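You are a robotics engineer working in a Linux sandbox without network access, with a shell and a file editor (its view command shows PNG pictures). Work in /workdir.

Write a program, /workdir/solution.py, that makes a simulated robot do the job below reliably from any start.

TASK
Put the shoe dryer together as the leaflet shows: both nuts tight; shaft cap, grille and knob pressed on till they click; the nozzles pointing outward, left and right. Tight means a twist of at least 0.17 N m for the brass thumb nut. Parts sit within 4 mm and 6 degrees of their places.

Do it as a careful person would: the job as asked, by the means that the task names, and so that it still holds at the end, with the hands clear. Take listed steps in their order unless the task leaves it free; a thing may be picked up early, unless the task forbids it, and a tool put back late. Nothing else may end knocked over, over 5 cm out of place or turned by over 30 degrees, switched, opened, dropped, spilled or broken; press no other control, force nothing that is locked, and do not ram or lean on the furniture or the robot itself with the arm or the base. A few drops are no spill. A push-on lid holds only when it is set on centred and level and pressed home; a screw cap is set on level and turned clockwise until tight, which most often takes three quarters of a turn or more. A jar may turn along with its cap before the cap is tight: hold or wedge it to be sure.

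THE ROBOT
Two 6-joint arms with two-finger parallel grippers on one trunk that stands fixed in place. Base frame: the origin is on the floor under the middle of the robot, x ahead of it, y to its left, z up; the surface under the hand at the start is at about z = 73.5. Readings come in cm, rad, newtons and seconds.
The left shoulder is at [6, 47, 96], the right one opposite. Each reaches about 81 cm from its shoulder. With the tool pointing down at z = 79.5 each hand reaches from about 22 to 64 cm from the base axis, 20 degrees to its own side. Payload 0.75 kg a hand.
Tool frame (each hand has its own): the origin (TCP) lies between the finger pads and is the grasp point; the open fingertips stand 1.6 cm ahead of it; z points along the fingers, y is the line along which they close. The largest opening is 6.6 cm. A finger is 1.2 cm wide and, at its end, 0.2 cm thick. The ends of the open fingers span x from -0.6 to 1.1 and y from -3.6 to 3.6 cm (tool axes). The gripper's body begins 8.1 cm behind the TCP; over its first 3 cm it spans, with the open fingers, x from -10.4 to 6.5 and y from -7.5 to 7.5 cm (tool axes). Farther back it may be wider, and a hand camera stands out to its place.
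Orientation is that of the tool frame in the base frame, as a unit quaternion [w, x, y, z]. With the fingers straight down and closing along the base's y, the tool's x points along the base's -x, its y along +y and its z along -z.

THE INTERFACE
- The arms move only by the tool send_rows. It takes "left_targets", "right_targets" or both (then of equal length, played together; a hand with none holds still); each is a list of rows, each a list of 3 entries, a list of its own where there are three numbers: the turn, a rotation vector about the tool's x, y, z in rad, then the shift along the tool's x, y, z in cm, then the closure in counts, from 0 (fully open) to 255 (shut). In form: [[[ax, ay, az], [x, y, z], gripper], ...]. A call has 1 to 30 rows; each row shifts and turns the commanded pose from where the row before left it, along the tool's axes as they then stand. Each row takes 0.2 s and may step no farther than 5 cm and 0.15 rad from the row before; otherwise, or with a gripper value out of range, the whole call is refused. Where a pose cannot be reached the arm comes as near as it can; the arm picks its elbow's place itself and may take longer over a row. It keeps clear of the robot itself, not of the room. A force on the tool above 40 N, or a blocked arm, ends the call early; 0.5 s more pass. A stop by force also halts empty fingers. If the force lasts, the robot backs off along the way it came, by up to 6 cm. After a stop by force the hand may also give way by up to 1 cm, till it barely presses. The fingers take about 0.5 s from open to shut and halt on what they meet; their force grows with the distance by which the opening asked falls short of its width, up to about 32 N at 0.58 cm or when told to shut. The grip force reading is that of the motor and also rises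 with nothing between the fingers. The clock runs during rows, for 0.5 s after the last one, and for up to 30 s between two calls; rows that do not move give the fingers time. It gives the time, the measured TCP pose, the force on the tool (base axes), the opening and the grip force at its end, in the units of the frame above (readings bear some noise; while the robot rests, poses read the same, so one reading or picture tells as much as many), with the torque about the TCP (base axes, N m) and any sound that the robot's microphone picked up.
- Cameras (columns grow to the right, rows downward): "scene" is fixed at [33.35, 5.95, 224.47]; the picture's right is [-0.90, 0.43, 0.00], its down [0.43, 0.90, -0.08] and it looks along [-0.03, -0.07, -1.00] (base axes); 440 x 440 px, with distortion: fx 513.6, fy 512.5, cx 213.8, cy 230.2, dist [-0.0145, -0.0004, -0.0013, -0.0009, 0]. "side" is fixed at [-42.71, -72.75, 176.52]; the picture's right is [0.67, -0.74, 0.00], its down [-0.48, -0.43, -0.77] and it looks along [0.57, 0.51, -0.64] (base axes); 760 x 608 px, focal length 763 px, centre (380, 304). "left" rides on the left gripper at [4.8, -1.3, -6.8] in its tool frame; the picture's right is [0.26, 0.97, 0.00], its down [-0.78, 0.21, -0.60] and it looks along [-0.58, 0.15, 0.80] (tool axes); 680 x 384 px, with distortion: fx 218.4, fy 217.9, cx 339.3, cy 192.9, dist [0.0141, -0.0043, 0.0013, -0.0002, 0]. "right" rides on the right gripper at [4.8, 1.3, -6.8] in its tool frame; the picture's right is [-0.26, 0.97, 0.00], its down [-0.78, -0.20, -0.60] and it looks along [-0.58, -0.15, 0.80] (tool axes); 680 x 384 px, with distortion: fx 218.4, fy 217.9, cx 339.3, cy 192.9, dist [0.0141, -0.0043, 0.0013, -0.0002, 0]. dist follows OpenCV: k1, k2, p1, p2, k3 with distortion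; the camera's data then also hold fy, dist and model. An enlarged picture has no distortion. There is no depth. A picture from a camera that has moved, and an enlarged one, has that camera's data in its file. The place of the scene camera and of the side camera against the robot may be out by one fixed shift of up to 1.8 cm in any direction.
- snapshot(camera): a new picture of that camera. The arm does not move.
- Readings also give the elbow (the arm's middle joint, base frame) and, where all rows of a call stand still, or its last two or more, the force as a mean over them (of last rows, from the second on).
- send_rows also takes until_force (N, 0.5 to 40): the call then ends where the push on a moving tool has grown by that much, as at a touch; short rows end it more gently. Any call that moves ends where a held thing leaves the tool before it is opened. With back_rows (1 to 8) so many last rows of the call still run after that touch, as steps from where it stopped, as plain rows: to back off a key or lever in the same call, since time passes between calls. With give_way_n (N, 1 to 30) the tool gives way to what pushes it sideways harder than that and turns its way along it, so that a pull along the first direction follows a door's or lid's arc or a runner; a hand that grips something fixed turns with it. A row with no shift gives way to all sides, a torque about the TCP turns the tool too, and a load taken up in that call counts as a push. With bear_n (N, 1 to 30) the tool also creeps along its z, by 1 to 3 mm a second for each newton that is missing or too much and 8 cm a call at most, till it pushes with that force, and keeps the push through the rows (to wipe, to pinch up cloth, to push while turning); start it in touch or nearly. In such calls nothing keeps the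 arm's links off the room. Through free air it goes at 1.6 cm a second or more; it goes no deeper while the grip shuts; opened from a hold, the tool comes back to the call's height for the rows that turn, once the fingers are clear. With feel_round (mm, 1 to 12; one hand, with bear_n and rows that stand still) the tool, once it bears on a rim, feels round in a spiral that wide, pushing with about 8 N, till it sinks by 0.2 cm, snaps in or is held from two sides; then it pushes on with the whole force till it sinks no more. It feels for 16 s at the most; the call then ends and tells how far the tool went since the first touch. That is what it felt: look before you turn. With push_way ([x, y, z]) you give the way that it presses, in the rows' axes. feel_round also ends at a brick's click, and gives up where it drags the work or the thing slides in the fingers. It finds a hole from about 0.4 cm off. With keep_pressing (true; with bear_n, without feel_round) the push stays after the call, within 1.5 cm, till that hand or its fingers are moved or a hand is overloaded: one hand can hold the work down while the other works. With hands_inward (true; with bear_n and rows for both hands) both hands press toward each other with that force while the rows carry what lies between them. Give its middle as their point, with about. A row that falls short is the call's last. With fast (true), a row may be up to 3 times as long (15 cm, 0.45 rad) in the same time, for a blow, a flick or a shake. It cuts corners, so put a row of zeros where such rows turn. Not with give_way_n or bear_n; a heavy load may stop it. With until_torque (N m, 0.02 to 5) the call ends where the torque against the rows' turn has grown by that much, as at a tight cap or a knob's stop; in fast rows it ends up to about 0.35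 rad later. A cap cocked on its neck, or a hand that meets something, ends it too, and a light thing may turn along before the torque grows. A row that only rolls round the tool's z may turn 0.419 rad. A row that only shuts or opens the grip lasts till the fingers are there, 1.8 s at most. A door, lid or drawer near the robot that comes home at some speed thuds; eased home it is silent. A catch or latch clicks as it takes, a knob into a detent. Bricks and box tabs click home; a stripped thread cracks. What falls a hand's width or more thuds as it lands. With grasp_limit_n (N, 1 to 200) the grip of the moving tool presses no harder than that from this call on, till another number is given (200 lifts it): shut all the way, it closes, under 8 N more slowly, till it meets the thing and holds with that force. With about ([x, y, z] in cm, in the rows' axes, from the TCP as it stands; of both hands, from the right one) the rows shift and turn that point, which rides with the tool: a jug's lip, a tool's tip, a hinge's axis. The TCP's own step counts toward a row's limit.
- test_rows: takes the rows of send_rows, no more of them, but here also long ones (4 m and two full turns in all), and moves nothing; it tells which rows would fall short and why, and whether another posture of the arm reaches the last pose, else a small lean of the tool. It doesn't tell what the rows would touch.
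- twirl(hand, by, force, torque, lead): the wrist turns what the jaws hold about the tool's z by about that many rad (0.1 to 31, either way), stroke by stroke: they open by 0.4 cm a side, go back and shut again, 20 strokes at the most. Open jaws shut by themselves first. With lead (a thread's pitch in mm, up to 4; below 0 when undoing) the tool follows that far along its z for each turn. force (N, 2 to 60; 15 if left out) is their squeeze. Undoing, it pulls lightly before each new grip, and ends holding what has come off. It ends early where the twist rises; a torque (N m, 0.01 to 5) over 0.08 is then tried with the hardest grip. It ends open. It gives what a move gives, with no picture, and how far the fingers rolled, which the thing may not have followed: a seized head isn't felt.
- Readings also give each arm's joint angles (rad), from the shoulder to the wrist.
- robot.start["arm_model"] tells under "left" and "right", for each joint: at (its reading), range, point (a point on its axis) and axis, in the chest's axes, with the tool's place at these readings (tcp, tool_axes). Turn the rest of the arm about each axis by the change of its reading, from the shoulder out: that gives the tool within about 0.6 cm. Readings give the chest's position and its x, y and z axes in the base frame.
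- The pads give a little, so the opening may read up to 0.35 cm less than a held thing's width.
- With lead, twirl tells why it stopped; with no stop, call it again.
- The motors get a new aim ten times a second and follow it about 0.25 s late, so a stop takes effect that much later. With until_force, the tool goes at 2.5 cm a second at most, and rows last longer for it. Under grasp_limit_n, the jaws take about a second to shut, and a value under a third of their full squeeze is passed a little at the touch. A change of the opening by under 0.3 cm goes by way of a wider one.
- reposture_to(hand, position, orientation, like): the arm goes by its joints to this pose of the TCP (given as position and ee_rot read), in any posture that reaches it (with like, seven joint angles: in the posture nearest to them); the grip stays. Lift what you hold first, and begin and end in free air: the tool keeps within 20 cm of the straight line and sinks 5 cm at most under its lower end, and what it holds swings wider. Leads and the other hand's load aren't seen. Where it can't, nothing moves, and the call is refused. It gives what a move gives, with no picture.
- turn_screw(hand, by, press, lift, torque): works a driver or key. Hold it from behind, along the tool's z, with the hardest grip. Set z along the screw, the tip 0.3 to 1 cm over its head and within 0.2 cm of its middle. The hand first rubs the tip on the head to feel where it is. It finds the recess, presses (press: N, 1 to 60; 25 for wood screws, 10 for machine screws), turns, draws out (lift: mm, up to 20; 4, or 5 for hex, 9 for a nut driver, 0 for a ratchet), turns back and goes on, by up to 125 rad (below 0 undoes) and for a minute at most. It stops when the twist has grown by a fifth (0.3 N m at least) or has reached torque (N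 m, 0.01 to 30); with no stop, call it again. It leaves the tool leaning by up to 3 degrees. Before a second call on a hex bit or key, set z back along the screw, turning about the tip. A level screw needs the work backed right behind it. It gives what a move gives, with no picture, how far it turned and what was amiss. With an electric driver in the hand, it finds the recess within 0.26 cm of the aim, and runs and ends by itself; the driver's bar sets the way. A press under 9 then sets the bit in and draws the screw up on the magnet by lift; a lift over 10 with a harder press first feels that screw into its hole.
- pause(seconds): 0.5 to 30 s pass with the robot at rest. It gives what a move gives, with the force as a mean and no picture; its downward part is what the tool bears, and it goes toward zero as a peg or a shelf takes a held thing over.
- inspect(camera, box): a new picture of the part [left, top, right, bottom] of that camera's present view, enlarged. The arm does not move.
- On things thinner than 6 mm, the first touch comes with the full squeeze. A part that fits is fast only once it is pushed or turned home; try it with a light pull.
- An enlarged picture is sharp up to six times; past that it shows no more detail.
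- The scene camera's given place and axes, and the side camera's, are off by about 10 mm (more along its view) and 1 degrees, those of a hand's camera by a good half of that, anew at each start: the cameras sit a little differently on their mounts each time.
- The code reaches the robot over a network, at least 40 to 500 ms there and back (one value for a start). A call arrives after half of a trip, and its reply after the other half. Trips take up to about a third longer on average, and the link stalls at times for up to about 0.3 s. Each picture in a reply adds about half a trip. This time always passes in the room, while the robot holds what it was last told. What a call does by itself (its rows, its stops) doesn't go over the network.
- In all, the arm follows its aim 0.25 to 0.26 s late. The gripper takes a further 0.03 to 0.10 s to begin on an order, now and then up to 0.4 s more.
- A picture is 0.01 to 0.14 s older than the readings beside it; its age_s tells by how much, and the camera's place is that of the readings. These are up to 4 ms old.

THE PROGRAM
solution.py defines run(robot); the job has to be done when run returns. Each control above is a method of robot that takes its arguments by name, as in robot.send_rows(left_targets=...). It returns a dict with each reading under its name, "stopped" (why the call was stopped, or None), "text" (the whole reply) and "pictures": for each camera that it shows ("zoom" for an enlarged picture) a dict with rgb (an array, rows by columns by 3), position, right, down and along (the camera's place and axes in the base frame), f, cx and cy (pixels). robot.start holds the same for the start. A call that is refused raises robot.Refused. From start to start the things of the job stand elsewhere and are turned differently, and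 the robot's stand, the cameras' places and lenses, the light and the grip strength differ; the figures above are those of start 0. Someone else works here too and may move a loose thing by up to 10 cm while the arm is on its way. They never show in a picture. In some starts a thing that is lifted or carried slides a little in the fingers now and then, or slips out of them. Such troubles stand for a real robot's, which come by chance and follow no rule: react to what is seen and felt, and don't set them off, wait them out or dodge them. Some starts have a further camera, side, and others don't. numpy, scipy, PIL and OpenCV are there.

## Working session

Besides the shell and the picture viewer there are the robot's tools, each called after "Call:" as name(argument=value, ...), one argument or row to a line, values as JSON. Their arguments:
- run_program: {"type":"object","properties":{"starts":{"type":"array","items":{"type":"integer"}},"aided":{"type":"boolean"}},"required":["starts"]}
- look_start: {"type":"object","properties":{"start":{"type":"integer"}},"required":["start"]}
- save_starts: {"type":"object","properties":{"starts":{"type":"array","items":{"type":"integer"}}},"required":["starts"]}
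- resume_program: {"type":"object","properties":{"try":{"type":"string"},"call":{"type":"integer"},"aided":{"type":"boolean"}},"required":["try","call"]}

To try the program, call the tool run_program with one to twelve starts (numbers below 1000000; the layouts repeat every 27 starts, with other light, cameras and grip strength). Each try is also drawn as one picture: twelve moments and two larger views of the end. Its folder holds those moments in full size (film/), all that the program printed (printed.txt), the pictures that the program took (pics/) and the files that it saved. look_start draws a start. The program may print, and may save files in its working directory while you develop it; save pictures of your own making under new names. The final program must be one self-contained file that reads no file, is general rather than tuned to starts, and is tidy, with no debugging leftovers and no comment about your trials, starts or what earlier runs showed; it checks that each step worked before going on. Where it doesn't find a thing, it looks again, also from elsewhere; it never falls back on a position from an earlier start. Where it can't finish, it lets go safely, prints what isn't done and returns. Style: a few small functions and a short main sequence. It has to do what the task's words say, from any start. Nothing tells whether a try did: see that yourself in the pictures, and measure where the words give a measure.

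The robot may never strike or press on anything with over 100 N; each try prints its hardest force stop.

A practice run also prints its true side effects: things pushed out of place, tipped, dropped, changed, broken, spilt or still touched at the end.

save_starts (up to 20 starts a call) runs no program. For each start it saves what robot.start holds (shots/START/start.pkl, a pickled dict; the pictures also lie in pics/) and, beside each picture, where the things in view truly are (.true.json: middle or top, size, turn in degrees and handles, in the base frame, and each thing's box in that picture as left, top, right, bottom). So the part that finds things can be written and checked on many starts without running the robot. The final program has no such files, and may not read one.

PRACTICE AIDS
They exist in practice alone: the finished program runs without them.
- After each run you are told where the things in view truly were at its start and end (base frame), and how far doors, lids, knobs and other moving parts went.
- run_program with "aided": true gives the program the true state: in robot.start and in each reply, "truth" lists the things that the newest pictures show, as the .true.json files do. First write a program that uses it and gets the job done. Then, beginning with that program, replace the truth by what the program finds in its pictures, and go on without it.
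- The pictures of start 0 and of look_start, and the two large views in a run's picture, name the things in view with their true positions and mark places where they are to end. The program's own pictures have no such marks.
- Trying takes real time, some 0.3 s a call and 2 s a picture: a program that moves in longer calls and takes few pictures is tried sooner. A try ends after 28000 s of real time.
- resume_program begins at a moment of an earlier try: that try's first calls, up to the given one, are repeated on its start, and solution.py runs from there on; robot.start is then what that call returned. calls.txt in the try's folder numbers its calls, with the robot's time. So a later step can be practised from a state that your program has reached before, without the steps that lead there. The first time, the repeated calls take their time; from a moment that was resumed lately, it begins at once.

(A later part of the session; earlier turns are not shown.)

```bash
cd /workdir && cat src/k_job.py
```

```text
# ---------------------------------------------------------------- the job

def carry_out(cell, move):
    if move.cost == np.inf:
        raise Trouble("there is no way to get at the part")
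    print("MOVE", move.thing.kind, move.side, bool(move.slot), round(move.cost, 1), move.pick[:3, 3], move.pick[:3, 2], move.goal[:3, 3])  #dbg
    arm = cell.use(move.side)
    if move.slot and move.slot.kind == "lid":
        cell.travel(arm, raised(move.goal @ inv(move.thing.T) @ move.pick, 5))
        cell.keep_sight(arm)
    if not reach_for(cell, arm, move.thing, move.pick):
        return
    pick(cell, arm, move.thing)
    if move.slot:
        mount(cell, arm, move.slot)
    else:
        put_down(cell, arm, move.goal)


def free_hands(cell):
    """Set down whatever is held."""
    for arm in cell.arms.values():
        if arm.load:
            put_down(cell, arm, cell.bench.parking(arm.load, arm.chain, arm.held))
        elif arm.width < 1.5:
            arm.grip(1.8)


def look_for_lost(cell, thing, slot):
    """Look from close by for a thing that was lost: in its slot, on the housing and, if it is small, on the table."""
    bench, place, slot, thing.slot = cell.bench, thing.middle(), thing.slot or slot, None
    bench.things = [other for other in bench.things if other is not thing]
    bench.strays.add(thing.kind)
    high = thing.T[2, 3] > TABLE + 0.3
    over = high and box_gaps(bench.housing.T, place[None, :2])[0] < 2
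    if over and slot and slot.kind == thing.kind:
        thing.T = goal_for(cell, slot, thing.T)
        if confirm(cell, cell.peer(thing.middle(), np.array([6, 9, 13]) + thing.shape.radius), thing, slot):
            return bench.things.append(thing)
    if thing.kind == "lid":
        cell.find_lid()
    elif over or high and thing.kind in SMALL:
        level = FEET + (DECK if bench.fitted(SLOTS["lid"][0]) else 0.55)
        arm = cell.peer(np.r_[place[:2], TABLE + level * over], (14, 18, 24))
        if not (over and cell.scan(arm, thing.kind, (bench.housing.middle(), 15), level)) and thing.kind in SMALL:
            cell.scan(arm, thing.kind, (place, 15))


def recover(cell, lost, slot, afresh):
    """After trouble: empty the hands, and find out where everything is."""
    free_hands(cell)
    if any(thing.slot for thing in lost):
        cell.follow_housing(cell.overview())
    while lost:
        look_for_lost(cell, lost.pop(), slot)
    cell.take_stock(afresh)


def persist(cell, step, done, slot=None):
    """Repeat a step till it is done."""
    troubles, lost, shaken = 0, [], False
    for _ in range(30):
        try:
            if shaken:
                recover(cell, lost, slot, troubles % 3 == 0)
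            if done():
                return
            shaken = False
            cell.bench.furnish()
            step()
        except Trouble as trouble:
            print("Trouble:", trouble)
            troubles, shaken = troubles + 1, True
            lost += [trouble.lost] if trouble.lost else []
            cell.bench.failed += [cell.arms[cell.busy].tool()] if cell.busy else []
            if troubles > 11:
                raise
    raise Trouble("the parts keep being in each other's way")


def bring_in_reach(cell):
    """Clear a way and slide the housing to where the arms can do every step."""
    bench = cell.bench
    for kind in GRIPS:
        with contextlib.suppress(Trouble):
            while bench.missing(kind):
                cell.search(kind)
    site = bench.best_site()
    bench.reserved = bench.swept(site)
    print("SITE", bench.housing.T[:3, 3], site[:3, 3])  #dbg

    def step():
        way = [thing for thing in bench.loose() if bench.in_path(site, carry(thing.T, thing.shape.corners))]
        carry_out(cell, cheapest(bench.aside(thing, []) for thing in way)) if way else tug(cell, site)

    persist(cell, step, lambda: norm((bench.housing.T - site)[:2, 3]) < 1.5)
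    bench.reserved = []


def is_done(bench, slot):
    thing = bench.fitted(slot)
    return thing is not None and (thing.fast or slot.kind not in SNAPPING + ("nut",))


def fill(cell, slot):
    """Get a slot's part in and fast, after seeing to any of an earlier step that has come loose."""
    earlier = itertools.takewhile(lambda slots: all(other is not slot for other in slots), SLOTS.values())
    earlier = list(itertools.chain(*earlier))

    def step():
        for other in earlier:
            if not is_done(cell.bench, other):
                return fill(cell, other)
        if cell.bench.fitted(slot):
            return (tighten if slot.kind == "nut" else push_home)(cell, cell.bench.fitted(slot))
        if not cell.bench.loose(slot.kind):
            cell.take_stock()
        if not cell.bench.loose(slot.kind):
            cell.search(slot.kind)
        move = cell.bench.next_move(slot)
        for doubtful in cell.bench.loose(slot.kind) if move.cost == np.inf else []:
            expect(cell, cell.peer(doubtful.middle(), (14, 20, 28)), doubtful, 2.0)
        carry_out(cell, move)
        if move.slot is not slot:
            move.thing.slot = None

    persist(cell, step, lambda: is_done(cell.bench, slot), slot)
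    print("== done", slot.kind, "call", cell.robot.n, "cpu", round(time.process_time()), "wall", round(time.time() - T0))  #dbg


def review(cell):
    """See from above that no nozzle has been brushed since it was put on; look closer at any that seems so."""
    bench, view = cell.bench, cell.overview()
    housing = cell.fit_housing(view, bench.housing.T, 0, ON_TABLE).T
    for slot in SLOTS["nozzle"]:
        nozzle, T = bench.fitted(slot), housing @ slot.place
        view.blockers = [hull for thing in bench.things if thing is not nozzle for hull in thing.hulls()]
        fit = locate(nozzle.shape, [view], T, doubt((1, 1, 0.1), (1, 1, 15)), 1.0)
        print("  REVIEW", round(fit.score, 2), offset(fit.T, T) * np.r_[1, 1, 1, [1 / DEG] * 3])  #dbg
        if fit.score < 0.25 or abs(offset(fit.T, T)[5]) > 4 * DEG:
            look_for_lost(cell, nozzle, slot)
            fill(cell, slot)


def stand_down(cell):
    """Leave the hands empty and clear, as far as that can be done."""
    for step in (free_hands, free_hands, lambda cell: cell.use(None)):
        try:
            step(cell)
        except (Trouble, ValueError, cell.robot.Refused) as trouble:
            print("Trouble:", trouble)


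def run(robot):
    cell = Cell(robot)
    try:
        cell.start()
        save(cell, "survey")  #dbg
        bring_in_reach(cell)
        for slots in SLOTS.values():
            for slot in cell.bench.in_order(slots):
                fill(cell, slot)
        review(cell)
    except (Trouble, ValueError, robot.Refused) as trouble:
        import traceback; traceback.print_exc(file=sys.stdout)  #dbg
        print("Stopped:", trouble)
    stand_down(cell)
    undone = [slot.kind for slot in ALL_SLOTS if not is_done(cell.bench, slot)]
    print("Not done: " + ", ".join(undone) if undone else "The shoe dryer is put together.")
```

```bash
cd /workdir && awk '/^MOVE lid/,/^Stopped/' runs/040_start373/log.txt | cut -c1-220 | head -220
```

```text
MOVE lid left True 2.7 [47.26  7.81 75.9 ] [ 0.16 -0.06 -0.98] [39.09 -6.8  79.7 ]
  travel left [28.9  -2.75 87.08] risk 0.9 25
  housing 0.6 510 [ 0.03 -0.03 -0.08] [-0.13 -0.02 -0.1 ]
     [o086] c338
  travel left [46.39  8.14 82.17] risk 0.6 17
  track lid 0.73 630 0.73 [-0.15  0.01 -0.08] [-0.08 -0.11 -0.14]
     [o087] c340
  track lid 0.73 613 0.73 [ 0.    0.01 -0.01] [ 0.02 -0.17  0.01]
     [o088] c342
   ease 1.6 left 0.12 [-3.7  3.2  1.6] None
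  at pick [-0.03 -0.11  0.02]
  hold 0.56 367 2.5 [ 0.04 -0.14 -0.    0.19 -0.33  0.11]
     [o089] c348
  travel left [28.9  -2.82 86.92] risk 1.1 32
  hold 0.62 370 2.5 [-0.03  0.02  0.03  0.07 -0.02 -0.02]
     [o090] c351
  seat 0.58 65 [-0.04 -0.01 -0.  ] load off [-0.05 -0.17  5.23 -0.09 -0.93 -0.47]
     [o091] c351
  hold 0.62 369 2.5 [ 0.01 -0.    0.    0.03 -0.01 -0.03]
     [o092] c353
  seat 0.57 13 [-0.   -0.19  0.  ] load off [ 0.18  0.36  2.36  0.26  0.19 -0.01]
     [o093] c353
      0 [0.18 0.36] 0.51 [-0.9  0.6  0.1] [-0.26 -0.19  0.01] [0. 0.]
      1 [0.16 0.44] 0.16 [-3.1  5.2 -1.3] [-0.4  -0.43 -0.12] [0. 0.]
      2 [0.06 0.11] 0.08 [-3.2  5.7 -1.2] [-0.4  -0.42 -0.23] [0. 0.]
      3 [-0.01  0.07] 0.11 [-2.1  6.  -2. ] [-0.39 -0.42 -0.23] [0. 0.]
      4 [-0.02 -0.03] 0.05 [-3.   5.5 -1.7] [-0.39 -0.42 -0.23] [0. 0.]
      5 [-0.02 -0.05] 0.05 [-2.   2.7  0.3] [-0.39 -0.42 -0.23] [0. 0.]
      6 [-0.   -0.08] 0.04 [-1.5  2.3 -0.3] [-0.29 -0.36 -0.23] [0. 0.]
      7 [ 0.04 -0.13] 0.02 [-0.9  0.6 -0.9] [-0.19 -0.3  -0.14] [0. 0.]
      8 [ 0.07 -0.17] 0.01 [ 0.1 -0.3  0.8] [-0.09 -0.24 -0.15] [0. 0.]
      9 [ 0.05 -0.18] -0.09 [ 0.6 -2.9  3.6] [-0.08 -0.24 -0.05] [0. 0.]
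      10 [ 0.03 -0.16] -0.31 [ 2.  -4.3  4.1] [-0.04 -0.06  0.28] [0. 0.]
      11 [-0.   -0.09] -0.43 [ 2.7 -5.5  5. ] [ 0.06 -0.01  0.29] [0. 0.]
   lower [-0.   -0.    1.42] [ 2.7 -5.5  5. ]
   lower [-0.01  0.02  1.29] [-0.4 -3.6  5.4]
   press 6 1.21 [ 1.1 -2.4  5.7] [-0.32  1.01  0.71 -0.5   0.03  0.27]
   press 8 1.23 [ 1.7 -1.4  5.7] [-0.29  1.19  0.6  -0.69  0.04  0.55]
   press 10 1.22 [ 1.8 -1.9  6. ] [-0.23  1.51  0.78 -0.66  0.08  0.43]
   press 12 1.09 [ 2.2 -3.4  7.1] [-0.26  1.95  0.86 -0.51  0.37 -0.02]
  hold 0.51 370 2.53 [-0.12  0.01 -0.45 -1.59  1.3   0.82]
     [o094] c370
   in 1.55 [-0.04  0.    1.  ]
  hold 0.63 370 2.52 [-0.03  0.02  0.1   0.05 -0.55 -0.05]
     [o095] c372
  seat 0.54 68 [-0.03  0.02 -0.  ] load off [ 0.14 -0.17  4.89 -0.2  -2.35 -0.15]
     [o096] c372
  hold 0.63 370 2.51 [ 0.02 -0.01  0.15  0.69 -0.   -0.1 ]
     [o097] c374
  seat 0.75 44 [-0.01 -0.15  0.  ] load off [0.18 0.12 2.51 0.13 0.51 0.04]
     [o098] c374
      0 [0.18 0.12] 0.66 [-0.5  0.7 -0.8] [-0.13 -0.51 -0.04] [0. 0.]
      1 [0.16 0.16] 0.37 [-0.5  2.2 -0.8] [-0.32 -0.63  0.08] [0. 0.]
      2 [0.12 0.14] 0.34 [ 0.7  0.4 -0.8] [-0.32 -0.63  0.08] [0. 0.]
      3 [0.06 0.18] 0.19 [-1.6  2.8 -1.6] [-0.41 -0.7  -0.06] [0. 0.]
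      4 [-0.03  0.16] 0.09 [-0.9  3.3 -1.8] [-0.51 -0.76 -0.05] [0. 0.]
      5 [0.  0.1] 0.01 [-3.6  6.9 -1.2] [-0.42 -0.72 -0.31] [0. 0.]
      6 [0.01 0.07] 0.02 [-3.   7.   0.8] [-0.42 -0.72 -0.32] [0. 0.]
      7 [ 0.04 -0.01] -0.08 [-4.1  8.5  1.6] [-0.46 -0.89 -0.56] [0. 0.]
      8 [ 0.08 -0.04] -0.0 [0.  2.8 1.7] [-0.45 -0.49 -0.75] [0. 0.]
      9 [ 0.09 -0.05] -0.0 [-2.4  6.7  2.4] [-0.35 -0.43 -0.76] [0. 0.]
      10 [ 0.11 -0.29] -0.03 [ 1.  -0.6  1.9] [-0.   -0.07 -0.53] [0. 0.]
      11 [ 0.06 -0.31] -0.24 [ 3.  -4.6  6. ] [ 0.11  0.01 -0.11] [0. 0.]
      12 [-0.03 -0.25] -0.52 [ 3.1 -6.3  5. ] [0.06 0.13 0.32] [ 0.04 -0.04]
   lower [-0.   -0.    1.33] [ 3.1 -6.3  5. ]
   press 6 1.37 [ 0.5 -1.7  2.7] [-0.3   0.49  0.6  -0.17 -0.23  0.04]
   press 8 1.35 [ 2.5 -4.6  5.3] [-0.35  0.87  0.88 -0.28  0.1   0.02]
   press 10 1.32 [-0.2 -1.9  7.3] [-0.37  1.21  0.7  -0.31  0.01  0.13]
   press 12 1.03 [ 1.8 -3.1  6.9] [-0.45  1.53  0.36 -0.5   0.86 -0.6 ]
  hold 0.5 370 2.56 [-0.03  0.01 -0.53 -2.18  1.75  0.35]
     [o099] c391
   in 1.55 [-0.06  0.    1.  ]
  hold 0.63 370 2.5 [ 0.03 -0.01  0.4   2.13 -0.65 -0.34]
     [o100] c393
  seat 0.53 61 [-0.04  0.01 -0.  ] load off [ 0.09 -0.24  4.26  0.47 -1.19 -0.37]
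     [o101] c393
  hold 0.63 370 2.5 [ 0.   -0.    0.01  0.05 -0.   -0.01]
     [o102] c395
  seat 0.8 42 [-0.02 -0.2   0.  ] load off [ 0.22  0.21  2.8  -0.01 -0.03 -0.01]
     [o103] c395
      0 [0.22 0.21] 0.95 [ 0.  -1.7 -1.1] [0.01 0.03 0.01] [ 0.04 -0.04]
      1 [0.23 0.19] 0.62 [ 0.3 -0.4 -0.9] [ 0.07 -0.08 -0.13] [ 0.04 -0.04]
      2 [0.18 0.16] 0.33 [-2.1  3.4 -0.7] [ 0.04 -0.24 -0.11] [ 0.04 -0.04]
      3 [0.03 0.08] 0.34 [-1.2  4.2 -1. ] [-0.01 -0.14 -0.02] [ 0.04 -0.04]
      4 [-0.05 -0.01] 0.19 [-3.   5.1 -1.7] [-0.05 -0.3  -0.1 ] [ 0.04 -0.04]
      5 [-0.05 -0.06] 0.08 [-2.8  5.5 -1.7] [-0.05 -0.3  -0.09] [ 0.04 -0.04]
      6 [-0.07 -0.06] 0.03 [-3.6  5.8 -1.7] [-0.05 -0.3  -0.09] [ 0.04 -0.04]
      7 [-0.06 -0.08] 0.02 [-2.1  4.5 -0.4] [-0.05 -0.3  -0.09] [ 0.04 -0.04]
      8 [-0.03 -0.12] 0.01 [-3.2  4.8  1.3] [-0.05 -0.3  -0.09] [ 0.04 -0.04]
      9 [ 0.02 -0.17] 0.03 [ 0.2  1.3 -1. ] [ 0.09 -0.08 -0.11] [ 0.04 -0.04]
      10 [ 0.05 -0.16] 0.0 [-1.7  1.8 -0.2] [ 0.15 -0.18 -0.01] [ 0.04 -0.04]
      11 [ 0.12 -0.25] -0.04 [ 0.6 -1.7  5.1] [0.45 0.01 0.13] [ 0.04 -0.04]
      12 [ 0.13 -0.27] -0.13 [ 2.  -5.2  4.5] [0.49 0.17 0.12] [0. 0.]
      13 [ 0.11 -0.24] -0.24 [ 2.1 -5.1  6.6] [0.6  0.24 0.38] [0. 0.]
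      14 [ 0.03 -0.19] -0.24 [ 3.3 -8.1  6.1] [0.75 0.5  0.94] [0. 0.]
      15 [-0.03 -0.1 ] -0.27 [ 3.9 -7.3  5.8] [0.76 0.52 1.21] [-0.04  0.04]
   lower [-0.   -0.    1.58] [ 3.9 -7.3  5.8]
   press 6 1.58 [ 0.  -1.3  0.4] [-0.07  0.41  0.29 -0.06 -0.18 -0.52]
   press 8 1.6 [ 2.1 -4.2  6.2] [-0.14  0.98  0.93 -0.24  0.35 -0.32]
   press 10 1.59 [ 0.2 -0.2  4.7] [-0.17  1.19  0.91 -0.29  0.04 -0.17]
   press 12 1.39 [ 2.3 -4.2  8.4] [-0.26  1.75  1.27 -0.2   0.53 -0.75]
  hold 0.51 376 2.53 [-0.07 -0.03 -0.14 -0.25  1.3   0.79]
     [o104] c415
   in 1.55 [-0.02 -0.    1.  ]
Trouble: the lid does not go in
Traceback (most recent call last):
  File "solution.py", line 2647, in run
    fill(cell, slot)
    ~~~~^^^^^^^^^^^^
  File "solution.py", line 2612, in fill
    persist(cell, step, lambda: is_done(cell.bench, slot), slot)
    ~~~~~~~^^^^^^^^^^^^^^^^^^^^^^^^^^^^^^^^^^^^^^^^^^^^^^^^^^^^^
  File "solution.py", line 2550, in persist
    recover(cell, lost, slot, troubles % 3 == 0)
    ~~~~~~~^^^^^^^^^^^^^^^^^^^^^^^^^^^^^^^^^^^^^
  File "solution.py", line 2536, in recover
    free_hands(cell)
    ~~~~~~~~~~^^^^^^
  File "solution.py", line 2509, in free_hands
    put_down(cell, arm, cell.bench.parking(arm.load, arm.chain, arm.held))
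                        ~~~~~~~~~~~~~~~~~~^^^^^^^^^^^^^^^^^^^^^^^^^^^^^^^
  File "solution.py", line 1566, in parking
    return min(spots, key=lambda s: s[0] + efforts(chain, s[1] @ turns @ inv(held), terrain, opening(thing.kind)).min())[1]
           ~~~^^^^^^^^^^^^^^^^^^^^^^^^^^^^^^^^^^^^^^^^^^^^^^^^^^^^^^^^^^^^^^^^^^^^^^^^^^^^^^^^^^^^^^^^^^^^^^^^^^^^^^^^^^
ValueError: min() iterable argument is empty
Stopped: min() iterable argument is empty
```

```bash
cd /workdir && cat src/i_cell.py; cat q3.py; cat q4.py
```

```text
# ---------------------------------------------------------------- looking round and getting about

ON_TABLE = doubt((3, 3, 0.05), (0.1, 0.1, 6))


def mosaic(robot, name):
    """A fixed camera's view at three times its size, put together from enlarged parts."""
    height, width = robot.start["pictures"][name]["rgb"].shape[:2]
    w, h = width // 3 + 2, height // 3 + 2
    tiles = [robot.inspect(camera=name, box=[u, v, u + w, v + h])["pictures"]["zoom"]
             for u in (0, (width - w) // 2, width - w) for v in (0, (height - h) // 2, height - h)]
    whole = dict(tiles[0], rgb=np.zeros((3 * height, 3 * width, 3), np.uint8), f=3 * robot.start["pictures"][name]["f"])
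    whole["cx"], whole["cy"] = (tiles[0][c] * whole["f"] / tiles[0]["f"] for c in ("cx", "cy"))
    for tile in tiles:
        k = whole["f"] / tile["f"]
        place = np.array([[k, 0, whole["cx"] - k * tile["cx"]], [0, k, whole["cy"] - k * tile["cy"]]])
        cv2.warpAffine(tile["rgb"], place, (3 * width, 3 * height), whole["rgb"], cv2.INTER_LINEAR, cv2.BORDER_TRANSPARENT)
    return whole


def gazes(target, distances):
    """Tool poses that point at a place from above."""
    return np.array([pose(target, about_z(way * DEG) @ about_y(lean * DEG) @ about_z(spin * DEG) @ DOWNWARD) @ pose((0, 0, -far))
                     for far in distances for lean in (0, 15, 30, 45) for way in range(0, 360 if lean else 1, 30)
                     for spin in range(0, 360, 30)])


class Cell:
    """The robot at its bench."""

    def __init__(self, robot):
        self.robot, self.calibration = robot, Calibration(robot.start)
        self.bench, self.busy, self.edge = Bench(self.calibration.chains), None, None
        self.arms = {side: Arm(robot, side, self.calibration, self.bench) for side in SIDES}

    def rest_pose(self, arm):
        """A pose aside, or farther back where the arm would hide much of the table from the scene camera."""
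        eye, table = self.calibration.mounts["scene"][:3, 3], table_grid(3, (20, 70), (-51, 52)).reshape(-1, 3)
        near, far = (pose((x, math.copysign(y, arm.chain.shoulder[1]), 106), DOWNWARD) for x, y in ((24, 66), (2, 80)))
        hidden = [np.any([hull.hides(table, eye) for hull in arm.hulls(arm.chain.joints(T))], 0).mean() for T in (near, far)]
        return far if hidden[0] > hidden[1] + 0.015 else near

    def use(self, side):
        """Hand out one arm, with the other out of its way; with no side, both are."""
        if self.busy not in (None, side):
            self.travel(self.arms[self.busy], self.rest_pose(self.arms[self.busy]))
        self.busy = side
        return self.arms.get(side)

    def rising(self, arm, T, height):
        """Joint angles from T upward, drawn in where the arm's reach ends and tilted where the wrist's does."""
        path = []
        for rise in np.arange(2, height + 1, 2):
            P = raised(T, rise)
            wrist = arm.chain.wrist(P)
            if wrist[2] > 48:
                break
            most = math.sqrt(max(58.5, norm(arm.chain.wrist(T))) ** 2 - wrist[2] ** 2)
            q = arm.joints_for(shifted(P, np.r_[wrist[:2] * min(0, most / norm(wrist[:2]) - 1), 0]))
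            path.append(q.clip(JOINTS_LOW - 0.09, JOINTS_HIGH + 0.09))
        return path

    def travel(self, arm, T):
        """Go to T up, across and down, by the roomiest way."""
        terrain = self.bench.terrain(arm.load)
        points = hand_points(round(arm.width, 1))
        if arm.load:
            points = np.r_[points, carry(arm.held, np.r_[arm.load.shape.corners, arm.load.shape.edges[::6, :3]])]

        def risk(path, spare):
            if not path:
                return 0
            tools = np.array([arm.tool(q) for q in path])
            room = terrain.clearance(carry_all(tools, points) - spare * UP)
            room[terrain.clearance(arm.chain.forearm(tools)) < 2.6] = -1
            return np.where(room < 0, 50, 1 / (room + 0.2) - 0.26).sum() + 0.03 * len(path)

        ups, downs = ([[q] + self.rising(arm, P, h) for h in (0, 4, 8, 12, 18, 24)]
                      for q, P in ((arm.q, arm.tool()), (arm.joints_for(T), T)))
        ups, downs = ([(risk(path[1:], 0), path) for path in paths] for paths in (ups, downs))
        ways = []
        for (up_risk, up), (down_risk, down) in itertools.product(ups, downs):
            across = steps_between(up[-1], down[-1], STRIDE)
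            ways.append((up_risk + down_risk + risk(up[-1:] + across, 2.5), up[1:] + across + down[-2::-1]))
        cost, path = min(ways, key=lambda way: way[0])
        print("  travel", arm.side, T[:3, 3], "risk", round(cost, 1), len(path))  #dbg
        stopped = arm.follow(path)
        if stopped:
            raise Trouble(f"the {arm.side} arm was stopped: {stopped}")

    def screened(self, view, *without):
        """The view, knowing what else stands in it."""
        view.blockers = view.blockers + [hull for t in self.bench.things if t not in without for hull in t.hulls()]
        return view

    def shift_housing(self, T):
        """Take T as the housing's pose; what is fitted goes with it."""
        change = T @ inv(self.bench.housing.T)
        for thing in self.bench.things:
            if thing.slot or thing.kind == "housing":
                thing.T = change @ thing.T

    def landmark(self, view):
        """The shape that the housing shows by now, and the view to see it in."""
        lid = [thing for thing in self.bench.all("lid") if thing.slot]
        return SHAPES["closed housing" if lid else "housing"], self.screened(view, self.bench.housing, *lid)

    def fit_housing(self, view, T, reach, unsure):
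        """The housing's pose in a view: near T or, failing that, up to reach cm away."""
        shape, view = self.landmark(view)
        fit = locate(shape, [view], T, unsure, 1.0)
        if fit.score < 0.5 and reach:
            steps, yaws = np.arange(-reach, reach + 0.1, 0.4), np.arange(-reach, reach + 0.1) * 2.5 * DEG
            guesses = distinct(view.best_slides(shape, T, (steps, steps, 0), yaws), 6)
            fits = [refine(shape, [view], S, S, unsure) for _, S in guesses]
            fit = max([fit] + fits, key=lambda f: f.score * (f.count > 0.6 * fit.count) + 0.04 * (f is fit))
        print("  housing", round(fit.score, 2), fit.count, offset(fit.T, T)[:3], offset(fit.T, T)[3:] / DEG)  #dbg
        show(view, (shape, fit.T))  #dbg
        return fit

    def sight_housing(self, arm, reach):
        """Improve the calibration and the housing's place from the hand camera's view; tell how
        far off the housing was: not at all where too little of it shows, endlessly where it is gone."""
        view, T = arm.look(), self.bench.housing.T
        fit = self.fit_housing(view, T, reach, doubt(0.7, 1) if self.calibration.settled else doubt(3, 5))
        if fit.count < 100 or fit.score < 0.35:
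            return np.inf if fit.count > 200 else 0.0
        self.calibration.see_housing(arm.side, arm.q, view, fit)
        self.shift_housing(self.calibration.housing())
        arm.note(arm.reply)
        return norm(offset(fit.T, T) * (1, 1, 1, 10, 10, 10))

    def study_housing(self, side):
        """Look at the whole housing in postures that differ widely, till two views agree."""
        arm, offs = self.use(side), []
        for _ in range(6):
            tools = gazes(carry(self.bench.housing.T, (0, 0, 4)), (20, 25))
            spins = arm.chain.joints(tools)[:, 5]
            cost = efforts(arm.chain, raised(tools, -6), self.bench.terrain(arm.load), OPEN)
            cost += arm.chain.strain(tools) + 0.5 * abs(spins - arm.q[5])
            cost += sum(3 * np.exp(-((spins - spin) / 0.9) ** 2) for spin, _ in offs)
            self.travel(arm, tools[cost.argmin()])
            offs.append((arm.q[5], self.sight_housing(arm, 12)))
            if len(offs) > 1 and 0 < offs[-1][1] < 0.8:
                return
        raise Trouble(f"the {side} hand's camera does not find the housing")

    def keep_sight(self, arm):
        """Tell whether the housing is where it was; if not, go and find it anew."""
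        steady = self.sight_housing(arm, 3) < 1.2
        if not steady:
            self.study_housing(arm.side)
        return steady

    def overview(self):
        """The scene camera's view, with the arms out of it."""
        self.use(None)
        blockers = PLATFORM.hulls + [hull for arm in self.arms.values() for hull in arm.hulls(arm.q)]
        view = Survey(mosaic(self.robot, "scene"), self.calibration.camera("scene"), blockers)
        view.edge = self.edge = self.edge or view.table_edge()
        view.ghosts = self.bench.ghosts
        view.dump = dict(rgb=view.rgb, f=view.f, cx=view.centre[0], cy=view.centre[1])  #dbg
        return view

    def calibrate(self):
        """Find the housing, and tune the cameras and both arms on it."""
        self.calibration.forget()
        self.bench.things = []
        for arm in self.arms.values():
            for least, spin in (0.75, 30), (0.7, -60), (0.6, 30):
                if arm.find_fingers(least):
                    break
                arm.swing(arm.tool() @ flat(0, 0, 0, spin * DEG))
        view = self.overview()
        T = next(iter(view.take("housing", 1)), None)
        if T is None:
            T = self.search("housing").T
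        self.calibration.doubt_housing(0, 0, T)
        view.blockers = []
        self.calibration.see_housing("scene", None, view, refine(SHAPES["housing"], [view], T, T, doubt(1, 1)))
        self.bench.things = [Thing("housing", T)]
        for side in reversed(SIDES):
            self.study_housing(side)
        self.calibration.settled, self.edge = True, None

    def follow_housing(self, view):
        """Find the housing again from above, by its lid if it has swung round; tell whether it has moved."""
        T = self.bench.housing.T
        fits = [self.fit_housing(view, T, 12, ON_TABLE)]
        if fits[0].score < 0.35 and self.bench.fitted(SLOTS["lid"][0]):
            high = copy.deepcopy(view)
            high.level = FEET + RIM
            fits += [self.fit_housing(view, flat(*lid[:2, 3], T[2, 3], yaw_of(lid)), 3, ON_TABLE)
                     for lid in high.take("lid", 1, (T[:3, 3], 20))]
        fit = max(fits, key=lambda fit: fit.score)
        change = offset(fit.T, T)
        moved = fit.score > 0.25 and (norm(change[:2]) > 0.8 or abs(change[5]) > 2 * DEG)
        if moved:
            self.calibration.doubt_housing(1.0, 2 * DEG, fit.T)
            self.shift_housing(self.calibration.housing())
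        return moved

    def take_stock(self, afresh=False):
        """Find the loose things that have left their places, or all afresh; tell whether the housing is where it was."""
        bench, view = self.bench, self.overview()
        former = [thing for thing in bench.loose() if not bench.aloft(thing)]
        bench.things = [thing for thing in bench.things if thing not in former]
        moved = self.follow_housing(view)
        view.claim([hull for thing in bench.things if thing.kind not in ("rack", "stand") for hull in thing.hulls()])
        stayed = [thing for thing in former if not (afresh or thing.kind == "lid" or view.belies(thing))]
        view.claim([hull for thing in stayed for hull in thing.hulls()])
        bench.things += stayed
        for kind in list(KINDS)[1:]:
            if bench.missing(kind):
                bench.things += [Thing(kind, T) for T in view.take(kind, bench.missing(kind))]
            if kind == "lid":
                view.claim_backdrop()
        for thing in sorted(former, key=lambda t: view.free(carry(t.T, t.shape.body)).mean()):
            if bench.missing(thing.kind) and all(norm(thing.middle() - t.middle()) > 2.5 for t in bench.all(thing.kind)):
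                bench.things.append(thing)
        bench.furnish()
        audit(self, view)  #dbg
        view.claim([hull for thing in bench.things for hull in thing.hulls()])
        bench.ground, bench.table = view.clutter(bench.grid)
        return not moved

    def start(self):
        """Take the arms aside, calibrate on a housing that stays put meanwhile, and find the parts."""
        for arm in self.arms.values():
            arm.swing(raised(arm.tool(), 6))
            arm.swing(self.rest_pose(arm))
        for _ in range(3):
            self.calibrate()
            if self.take_stock():
                break

    def approach(self, tools, width, *without):
        """Bring a hand, opened this wide, a little over the handiest of these poses; tell the arm and that pose."""
        terrain = self.bench.terrain(*without)
        costs = {side: efforts(arm.chain, tools, terrain, width) + arm.chain.strain(raised(tools, 3))
                 + 0.5 * (side != self.busy) for side, arm in self.arms.items()}
        side = min(costs, key=lambda side: costs[side].min())
        if costs[side].min() == np.inf:
            raise Trouble("no hand gets to the place")
        arm, tool = self.use(side), tools[costs[side].argmin()]
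        arm.closure = closure_for(width)
        self.travel(arm, raised(tool, 3))
        return arm, tool

    def peer(self, place, distances):
        """Bring a hand's camera over a place; tell the arm."""
        return self.approach(gazes(place - 3 * UP, distances) @ pose((distances[0] / 5, 0, 0)), OPEN)[0]

    def scan(self, arm, kind, near, level=0.0, least=0.0):
        """Look for one more thing of this kind in the hand camera's view, at a level over the table."""
        view = self.screened(arm.look(kind=Survey), *[t for t in self.bench.things if level and t.kind in ("housing", "lid")])
        view.claim(view.blockers)
        view.edge, view.level, view.least = self.edge, level, least
        view.ghosts, view.strays = self.bench.ghosts, self.bench.strays
        found = [Thing(kind, T) for T in view.take(kind, 1, near)]
        for thing in found:
            rest = resting(kind, thing.T, level or None)
            thing.T = view.grounded(kind, thing.T, rest) if rest[2, 3] > thing.T[2, 3] else thing.T
        show(view, *[(t.shape, t.T) for t in found])  #dbg
        self.bench.things += found
        self.bench.furnish()
        return found

    def find_lid(self):
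        """Find a lid that may have come down on other things: roughly from above, then from close by."""
        above, shape, guesses = self.overview(), SHAPES["lid"], []
        above.level = 3
        for T in above.take("lid", 1):
            self.bench.things.append(Thing("lid", raised(T, 3)))
            view = self.peer(T[:3, 3] + 3 * UP, (20, 24, 28)).look(kind=Survey)
            lid, view.level = self.bench.things.pop(), above.level
            for roll, pitch, foot in itertools.product(range(-30, 31, 10), range(-24, 25, 6), (0, 2, 4, 6.2, 8)):
                attitude = pose(axes=about_z(yaw_of(T)) @ turn(np.array([roll, pitch, 0]) * DEG))
                guesses += view.best_shifts(shape, above.grounded("lid", T, resting("lid", attitude, foot)), 2.0, 1)
            fits = [refine(shape, [view], S, S, doubt(2, 8)) for _, S in distinct(guesses, 40)]
            fit = view.facing("lid", max(fits, key=lambda fit: fit.score * min(1, fit.count / 300), default=Fit(T)))
            print("  LID", round(fit.score, 2), fit.count, fit.T[:3, 3], fit.T[:3, 2], yaw_of(fit.T) / DEG, "rough", T[:3, 3])  #dbg
            show(view, (shape, fit.T))  #dbg
            if fit.score > 0.35:
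                lid.T = fit.T
                self.bench.things.append(lid)

    def search(self, kind):
        """Go over the whole table with the hands' cameras for a thing that the fixed one does not show, and
        look twice at a find. Only a second round, from other places, makes do with a faint likeness."""
        spots = np.array([(32, 0), (34, -26), (34, -50), (56, -42), (56, -16), (56, 10), (56, 36), (34, 46), (34, 24)])
        first = norm(spots - self.arms[self.busy].tool()[:2, 3], axis=1).argmin() if self.busy else 0
        for (least, shift), spot in itertools.product([(0.44, 0), (0, -3)], np.roll(spots, -first, 0)):
            place = np.r_[spot + shift, TABLE]
            for glimpse in self.scan(self.peer(place, (18, 24, 30)), kind, (place, 24), least=least):
                self.bench.things.remove(glimpse)
                arm = self.peer(glimpse.middle(), np.array([11, 17, 23, 29]) + glimpse.shape.radius)
                for thing in self.scan(arm, kind, (glimpse.middle(), 6), least=least):
                    return thing
        raise Trouble(f"no {kind} is to be seen")
import re,glob,sys,numpy as np
np.set_printoptions(precision=2,suppress=True,linewidth=200)
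kind=sys.argv[1]; R=[]
V=lambda s:np.array(s.split(),float)
for f in sorted(sum([glob.glob('runs/%s_start*/log.txt'%a) for a in sys.argv[2:]],[])):
    for b in re.split(r'(?m)^(?=MOVE)',open(f).read().replace('\n     [o',' [o')):
        if b.startswith('MOVE '+kind) and ' True ' in b.splitlines()[0] and '   in ' in b:
            att=len(re.findall(r'(?m)^      0 \[',b.split('== done')[0])); a,rest=b.split('   in ',1)
            tr=sum(V(x) for x in re.findall(r'track \D+ [^\[]*\[(.*?)\]',a)); H=[V(x) for x in re.findall(r'hold [^\[]*\[(.*?)\]',a)]
            fin=re.findall(r'FINAL.*\[(.*?)\]',rest)
            if not fin: continue
            R.append([float(rest.split()[0]),tr[2],*H[0][[0,2,4]],*sum(H[1:])[[0,2,4]],V(fin[0])[2],att])
            if att>1 or abs(R[-1][0])>.35: print(f[5:-8],np.array(R[-1]))
R=np.array(R); R=R[R[:,0]<.8]; print(len(R),'in trackz h0x h0z h0pitch hx hz hpitch final att'); print(R.mean(0)); print(R.std(0)); print(np.corrcoef(R.T)[0])
X=np.c_[R[:,[1,3,6]],np.ones(len(R))]; w=np.linalg.lstsq(X,R[:,0],rcond=None)[0]; print(w,(R[:,0]-X@w).std(), 'prior only',(R[:,0]-R[:,1]+R[:,3]+R[:,6]).std(),(R[:,0]-R[:,1]+R[:,3]+R[:,6]).mean())
import re,glob,sys,cv2,numpy as np
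kind=sys.argv[1]; ims=[]
for f in sorted(sum((glob.glob('runs/%s_start*/log.txt'%r) for r in sys.argv[2:]),[])):
    L=open(f).read(); out=[]
    for b in re.findall(r'(?s)MOVE %s \w+ True.*?(?=\nMOVE|\Z)'%kind,L):
        b=b.split('Trouble')[0] if 'FINAL' not in b else b[:b.index('FINAL')+70]
        n=len(re.findall(r'\n      0 \[',b))
        if not n: continue
        pre=b[:re.search(r'\n      0 \[',b).start()]
        o=int(re.findall(r'hold .*\n +\[o(\d+)',pre)[-1]); steps=len(re.findall(r'\n      \d+ \[',b))
        holds=re.findall(r'hold (\S+) \d+ \S+ \[(.*)\]',pre)
        out.append('%d att %d steps o%d '%(n,steps,o)+' '.join('%s/%.0f'%(s,float(v.split()[4])) for s,v in holds))
        if len(out)<3:
            im=cv2.imread(f[:-7]+'o/%03d.jpg'%o)[:,250:450].copy(); cv2.putText(im,f.split('start')[1][:-8]+' a%d s%d'%(n,steps),(2,16),0,.6,(0,255,255),2); ims.append(cv2.resize(im,(150,288),interpolation=cv2.INTER_AREA))
    print(f[5:-8],' | '.join(out))
while len(ims)%12: ims.append(ims[0]*0)
cv2.imwrite('v/a.png',np.vstack([np.hstack(ims[i:i+12]) for i in range(0,len(ims),12)]))
```

```bash
cd /workdir && cat > q7.py <<'E'
import re,glob,sys,numpy as np
for f in sorted(sum((glob.glob('runs/%s_start*/log.txt'%r) for r in sys.argv[1:]),[])):
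    L=open(f).read()
    for b in re.findall(r'(?s)MOVE lid \w+ True.*?(?=\nMOVE|\Z)',L):
        n=len(re.findall(r'\n      0 \[',b))
        if not n: continue
        head=b.splitlines()[0]
        seats=re.findall(r'seat (\S+) (\d+) \[(.*?)\]',b)
        steps=len(re.findall(r'\n      \d+ \[',b))
        ins=re.findall(r'\n   in (\S+)',b)
        hs=re.findall(r'housing (\S+) (\d+) \[(.*?)\]',b)[:1]
        print(f[5:-8],head.split()[2][0],'att',n,'st',steps,'in',ins,' | '.join('%s/%s %s'%(s,c,' '.join(v.split()[:2])) for s,c,v in seats))
E
python q7.py 034 035 036 037 038 039 040 | cut -c1-230
```

```text
034_start103 l att 1 st 11 in ['0.03'] 0.57/109 -0.04 -0.04 | 0.51/79 -0.02 -0.02
034_start163 l att 1 st 8 in ['-0.02'] 0.0/0 0. 0. | 0.0/0 0. 0.
034_start165 l att 1 st 10 in ['0.09'] 0.68/50 -0.24 -0.15 | 0.54/66 0.03 0.01
034_start166 l att 2 st 24 in ['1.87', '0.02'] 0.0/0 0. 0. | 0.0/0 0. 0. | 0.0/0 0. 0. | 0.0/0 0. 0.
034_start170 l att 1 st 10 in ['0.05'] 0.0/0 0. 0. | 0.0/0 0. 0.
034_start171 l att 1 st 11 in ['-0.02'] 0.0/0 0. 0. | 0.0/0 0. 0.
034_start173 l att 1 st 11 in ['-0.04'] 0.0/0 0. 0. | 0.0/0 0. 0.
034_start181 l att 1 st 10 in ['0.11'] 0.0/0 0. 0. | 0.0/0 0. 0.
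034_start186 l att 1 st 10 in ['0.04'] 0.0/0 0. 0. | 0.0/0 0. 0.
034_start188 l att 1 st 17 in ['0.0'] 0.0/0 0. 0. | 0.0/0 0. 0.
034_start99 l att 1 st 9 in ['0.06'] 0.55/27 -0.12 -0.01 | 0.89/24 -0.02 0.
036_start103 l att 1 st 26 in ['0.38'] 0.56/90 -0.02 0.04 | 0.53/40 -0.03 0.08
036_start182 l att 1 st 16 in ['0.25'] 0.0/0 0. 0. | 0.0/0 0. 0.
036_start194 l att 1 st 9 in ['-0.04'] 0.85/20 0.1 -0.01 | 0.0/0 0. 0.
036_start217 l att 1 st 9 in ['-0.06'] 0.0/0 0. 0. | 0.0/0 0. 0.
036_start219 l att 1 st 9 in ['0.07'] 0.56/85 -0.04 -0.01 | 0.14/50 0. 0.
036_start225 l att 1 st 9 in ['-0.01'] 0.59/26 -0.06 -0.03 | 0.87/22 -0.05 -0.
036_start229 l att 1 st 10 in ['0.0'] 0.0/0 0. 0. | 0.0/0 0. 0.
036_start230 l att 1 st 8 in ['-0.03'] 0.0/0 0. 0. | 0.0/0 0. 0.
036_start232 l att 1 st 9 in ['0.05'] 0.0/0 0. 0. | 0.0/0 0. 0.
036_start235 l att 1 st 9 in ['-0.07'] 0.0/0 0. 0. | 0.0/0 0. 0.
036_start241 l att 1 st 10 in ['-0.07'] 0.0/0 0. 0. | 0.0/0 0. 0.
036_start242 l att 1 st 13 in ['-0.02'] 0.0/0 0. 0. | 0.0/0 0. 0.
037_start219 l att 2 st 35 in ['1.8', '-0.01'] 0.48/92 -0.01 -0.01 | 0.71/50 -0.23 -0.14 | 0.43/104 -0.31 -0.14 | 0.8/49 -0.21 -0.1
037_start242 l att 1 st 12 in ['0.04'] 0.0/0 0. 0. | 0.0/0 0. 0.
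037_start244 l att 1 st 10 in ['-0.04'] 0.0/0 0. 0. | 0.0/0 0. 0.
037_start248 l att 1 st 9 in ['-0.03'] 0.53/65 0.02 -0. | 0.5/95 -0.1 -0.01
037_start252 l att 1 st 15 in ['0.03'] 0.78/17 -0.11 -0. | 0.0/0 0. 0.
037_start253 l att 1 st 10 in ['-0.08'] 0.0/0 0. 0. | 0.0/0 0. 0.
037_start257 l att 1 st 9 in ['0.04'] 0.0/0 0. 0. | 0.0/0 0. 0.
037_start261 l att 1 st 7 in ['0.02'] 0.68/26 0.01 0.04 | 0.92/23 0.11 0.01
037_start269 l att 1 st 10 in ['0.24'] 0.75/31 0.01 -0.08 | 0.85/52 0.03 -0.03
039_start324 l att 2 st 21 in ['1.35', '0.11'] 0.0/0 0. 0. | 0.0/0 0. 0. | 0.0/0 0. 0. | 0.0/0 0. 0.
039_start326 l att 1 st 8 in ['-0.08'] 0.0/0 0. 0. | 0.0/0 0. 0.
039_start328 l att 1 st 15 in ['0.02'] 0.0/0 0. 0. | 0.0/0 0. 0.
039_start329 l att 1 st 10 in ['-0.06'] 0.0/0 0. 0. | 0.0/0 0. 0.
039_start331 l att 1 st 12 in ['0.02'] 0.73/105 -0.32 -0.07 | 0.71/93 -0.18 -0.04
039_start332 l att 1 st 8 in ['0.07'] 0.68/59 -0.02 0.02 | 0.9/18 -0.01 -0.
039_start334 l att 1 st 11 in ['-0.05'] 0.86/19 0.04 0.01 | 0.83/19 0.03 0.
039_start335 l att 1 st 11 in ['-0.02'] 0.89/25 0.2 -0.01 | 0.71/27 -0.12 -0.
039_start339 l att 1 st 11 in ['0.15'] 0.0/0 0. 0. | 0.0/0 0. 0.
039_start342 l att 1 st 8 in ['-0.03'] 0.89/23 0.12 -0. | 0.86/22 -0.01 -0.01
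039_start345 l att 1 st 8 in ['-0.02'] 0.0/0 0. 0. | 0.0/0 0. 0.
039_start348 l att 1 st 10 in ['0.01'] 0.83/21 0.09 -0. | 0.86/19 -0.04 0.
040_start352 l att 1 st 8 in ['0.02'] 0.0/0 0. 0. | 0.0/0 0. 0.
040_start354 l att 3 st 51 in ['1.85', '1.12', '0.06'] 0.61/87 -0. 0.01 | 0.67/48 -0.26 -0.16 | 0.51/87 0.01 0. | 0.71/47 -0.21 -0.13 | 0.54/82 -0.05 0.04 | 0.71/46 -0.22 -0.14
040_start355 l att 1 st 11 in ['0.07'] 0.0/0 0. 0. | 0.0/0 0. 0.
040_start357 l att 1 st 14 in ['-0.02'] 0.8/21 0.4 0.01 | 0.87/22 0.11 0.
040_start360 l att 2 st 54 in ['1.76', '-0.03'] 0.92/24 0.25 0.01 | 0.82/21 0.27 0.01 | 0.69/27 -0.01 -0.01 | 0.91/22 0.03 0.
040_start364 l att 1 st 10 in ['0.05'] 0.0/0 0. 0. | 0.0/0 0. 0.
040_start365 l att 1 st 10 in ['-0.07'] 0.0/0 0. 0. | 0.0/0 0. 0.
040_start367 l att 1 st 12 in ['0.04'] 0.0/0 0. 0. | 0.0/0 0. 0.
040_start370 l att 1 st 9 in ['-0.02'] 0.0/0 0. 0. | 0.0/0 0. 0.
040_start373 l att 3 st 41 in ['1.55', '1.55', '1.55'] 0.58/65 -0.04 -0.01 | 0.57/13 -0. -0.19 | 0.54/68 -0.03 0.02 | 0.75/44 -0.01 -0.15 | 0.53/61 -0.04 0.01 | 0.8/42 -0.02 -0.2
040_start376 l att 1 st 12 in ['0.01'] 0.0/0 0. 0. | 0.0/0 0. 0.
040_start377 l att 1 st 9 in ['-0.03'] 0.89/28 -0. 0.03 | 0.0/0 0. 0.
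```

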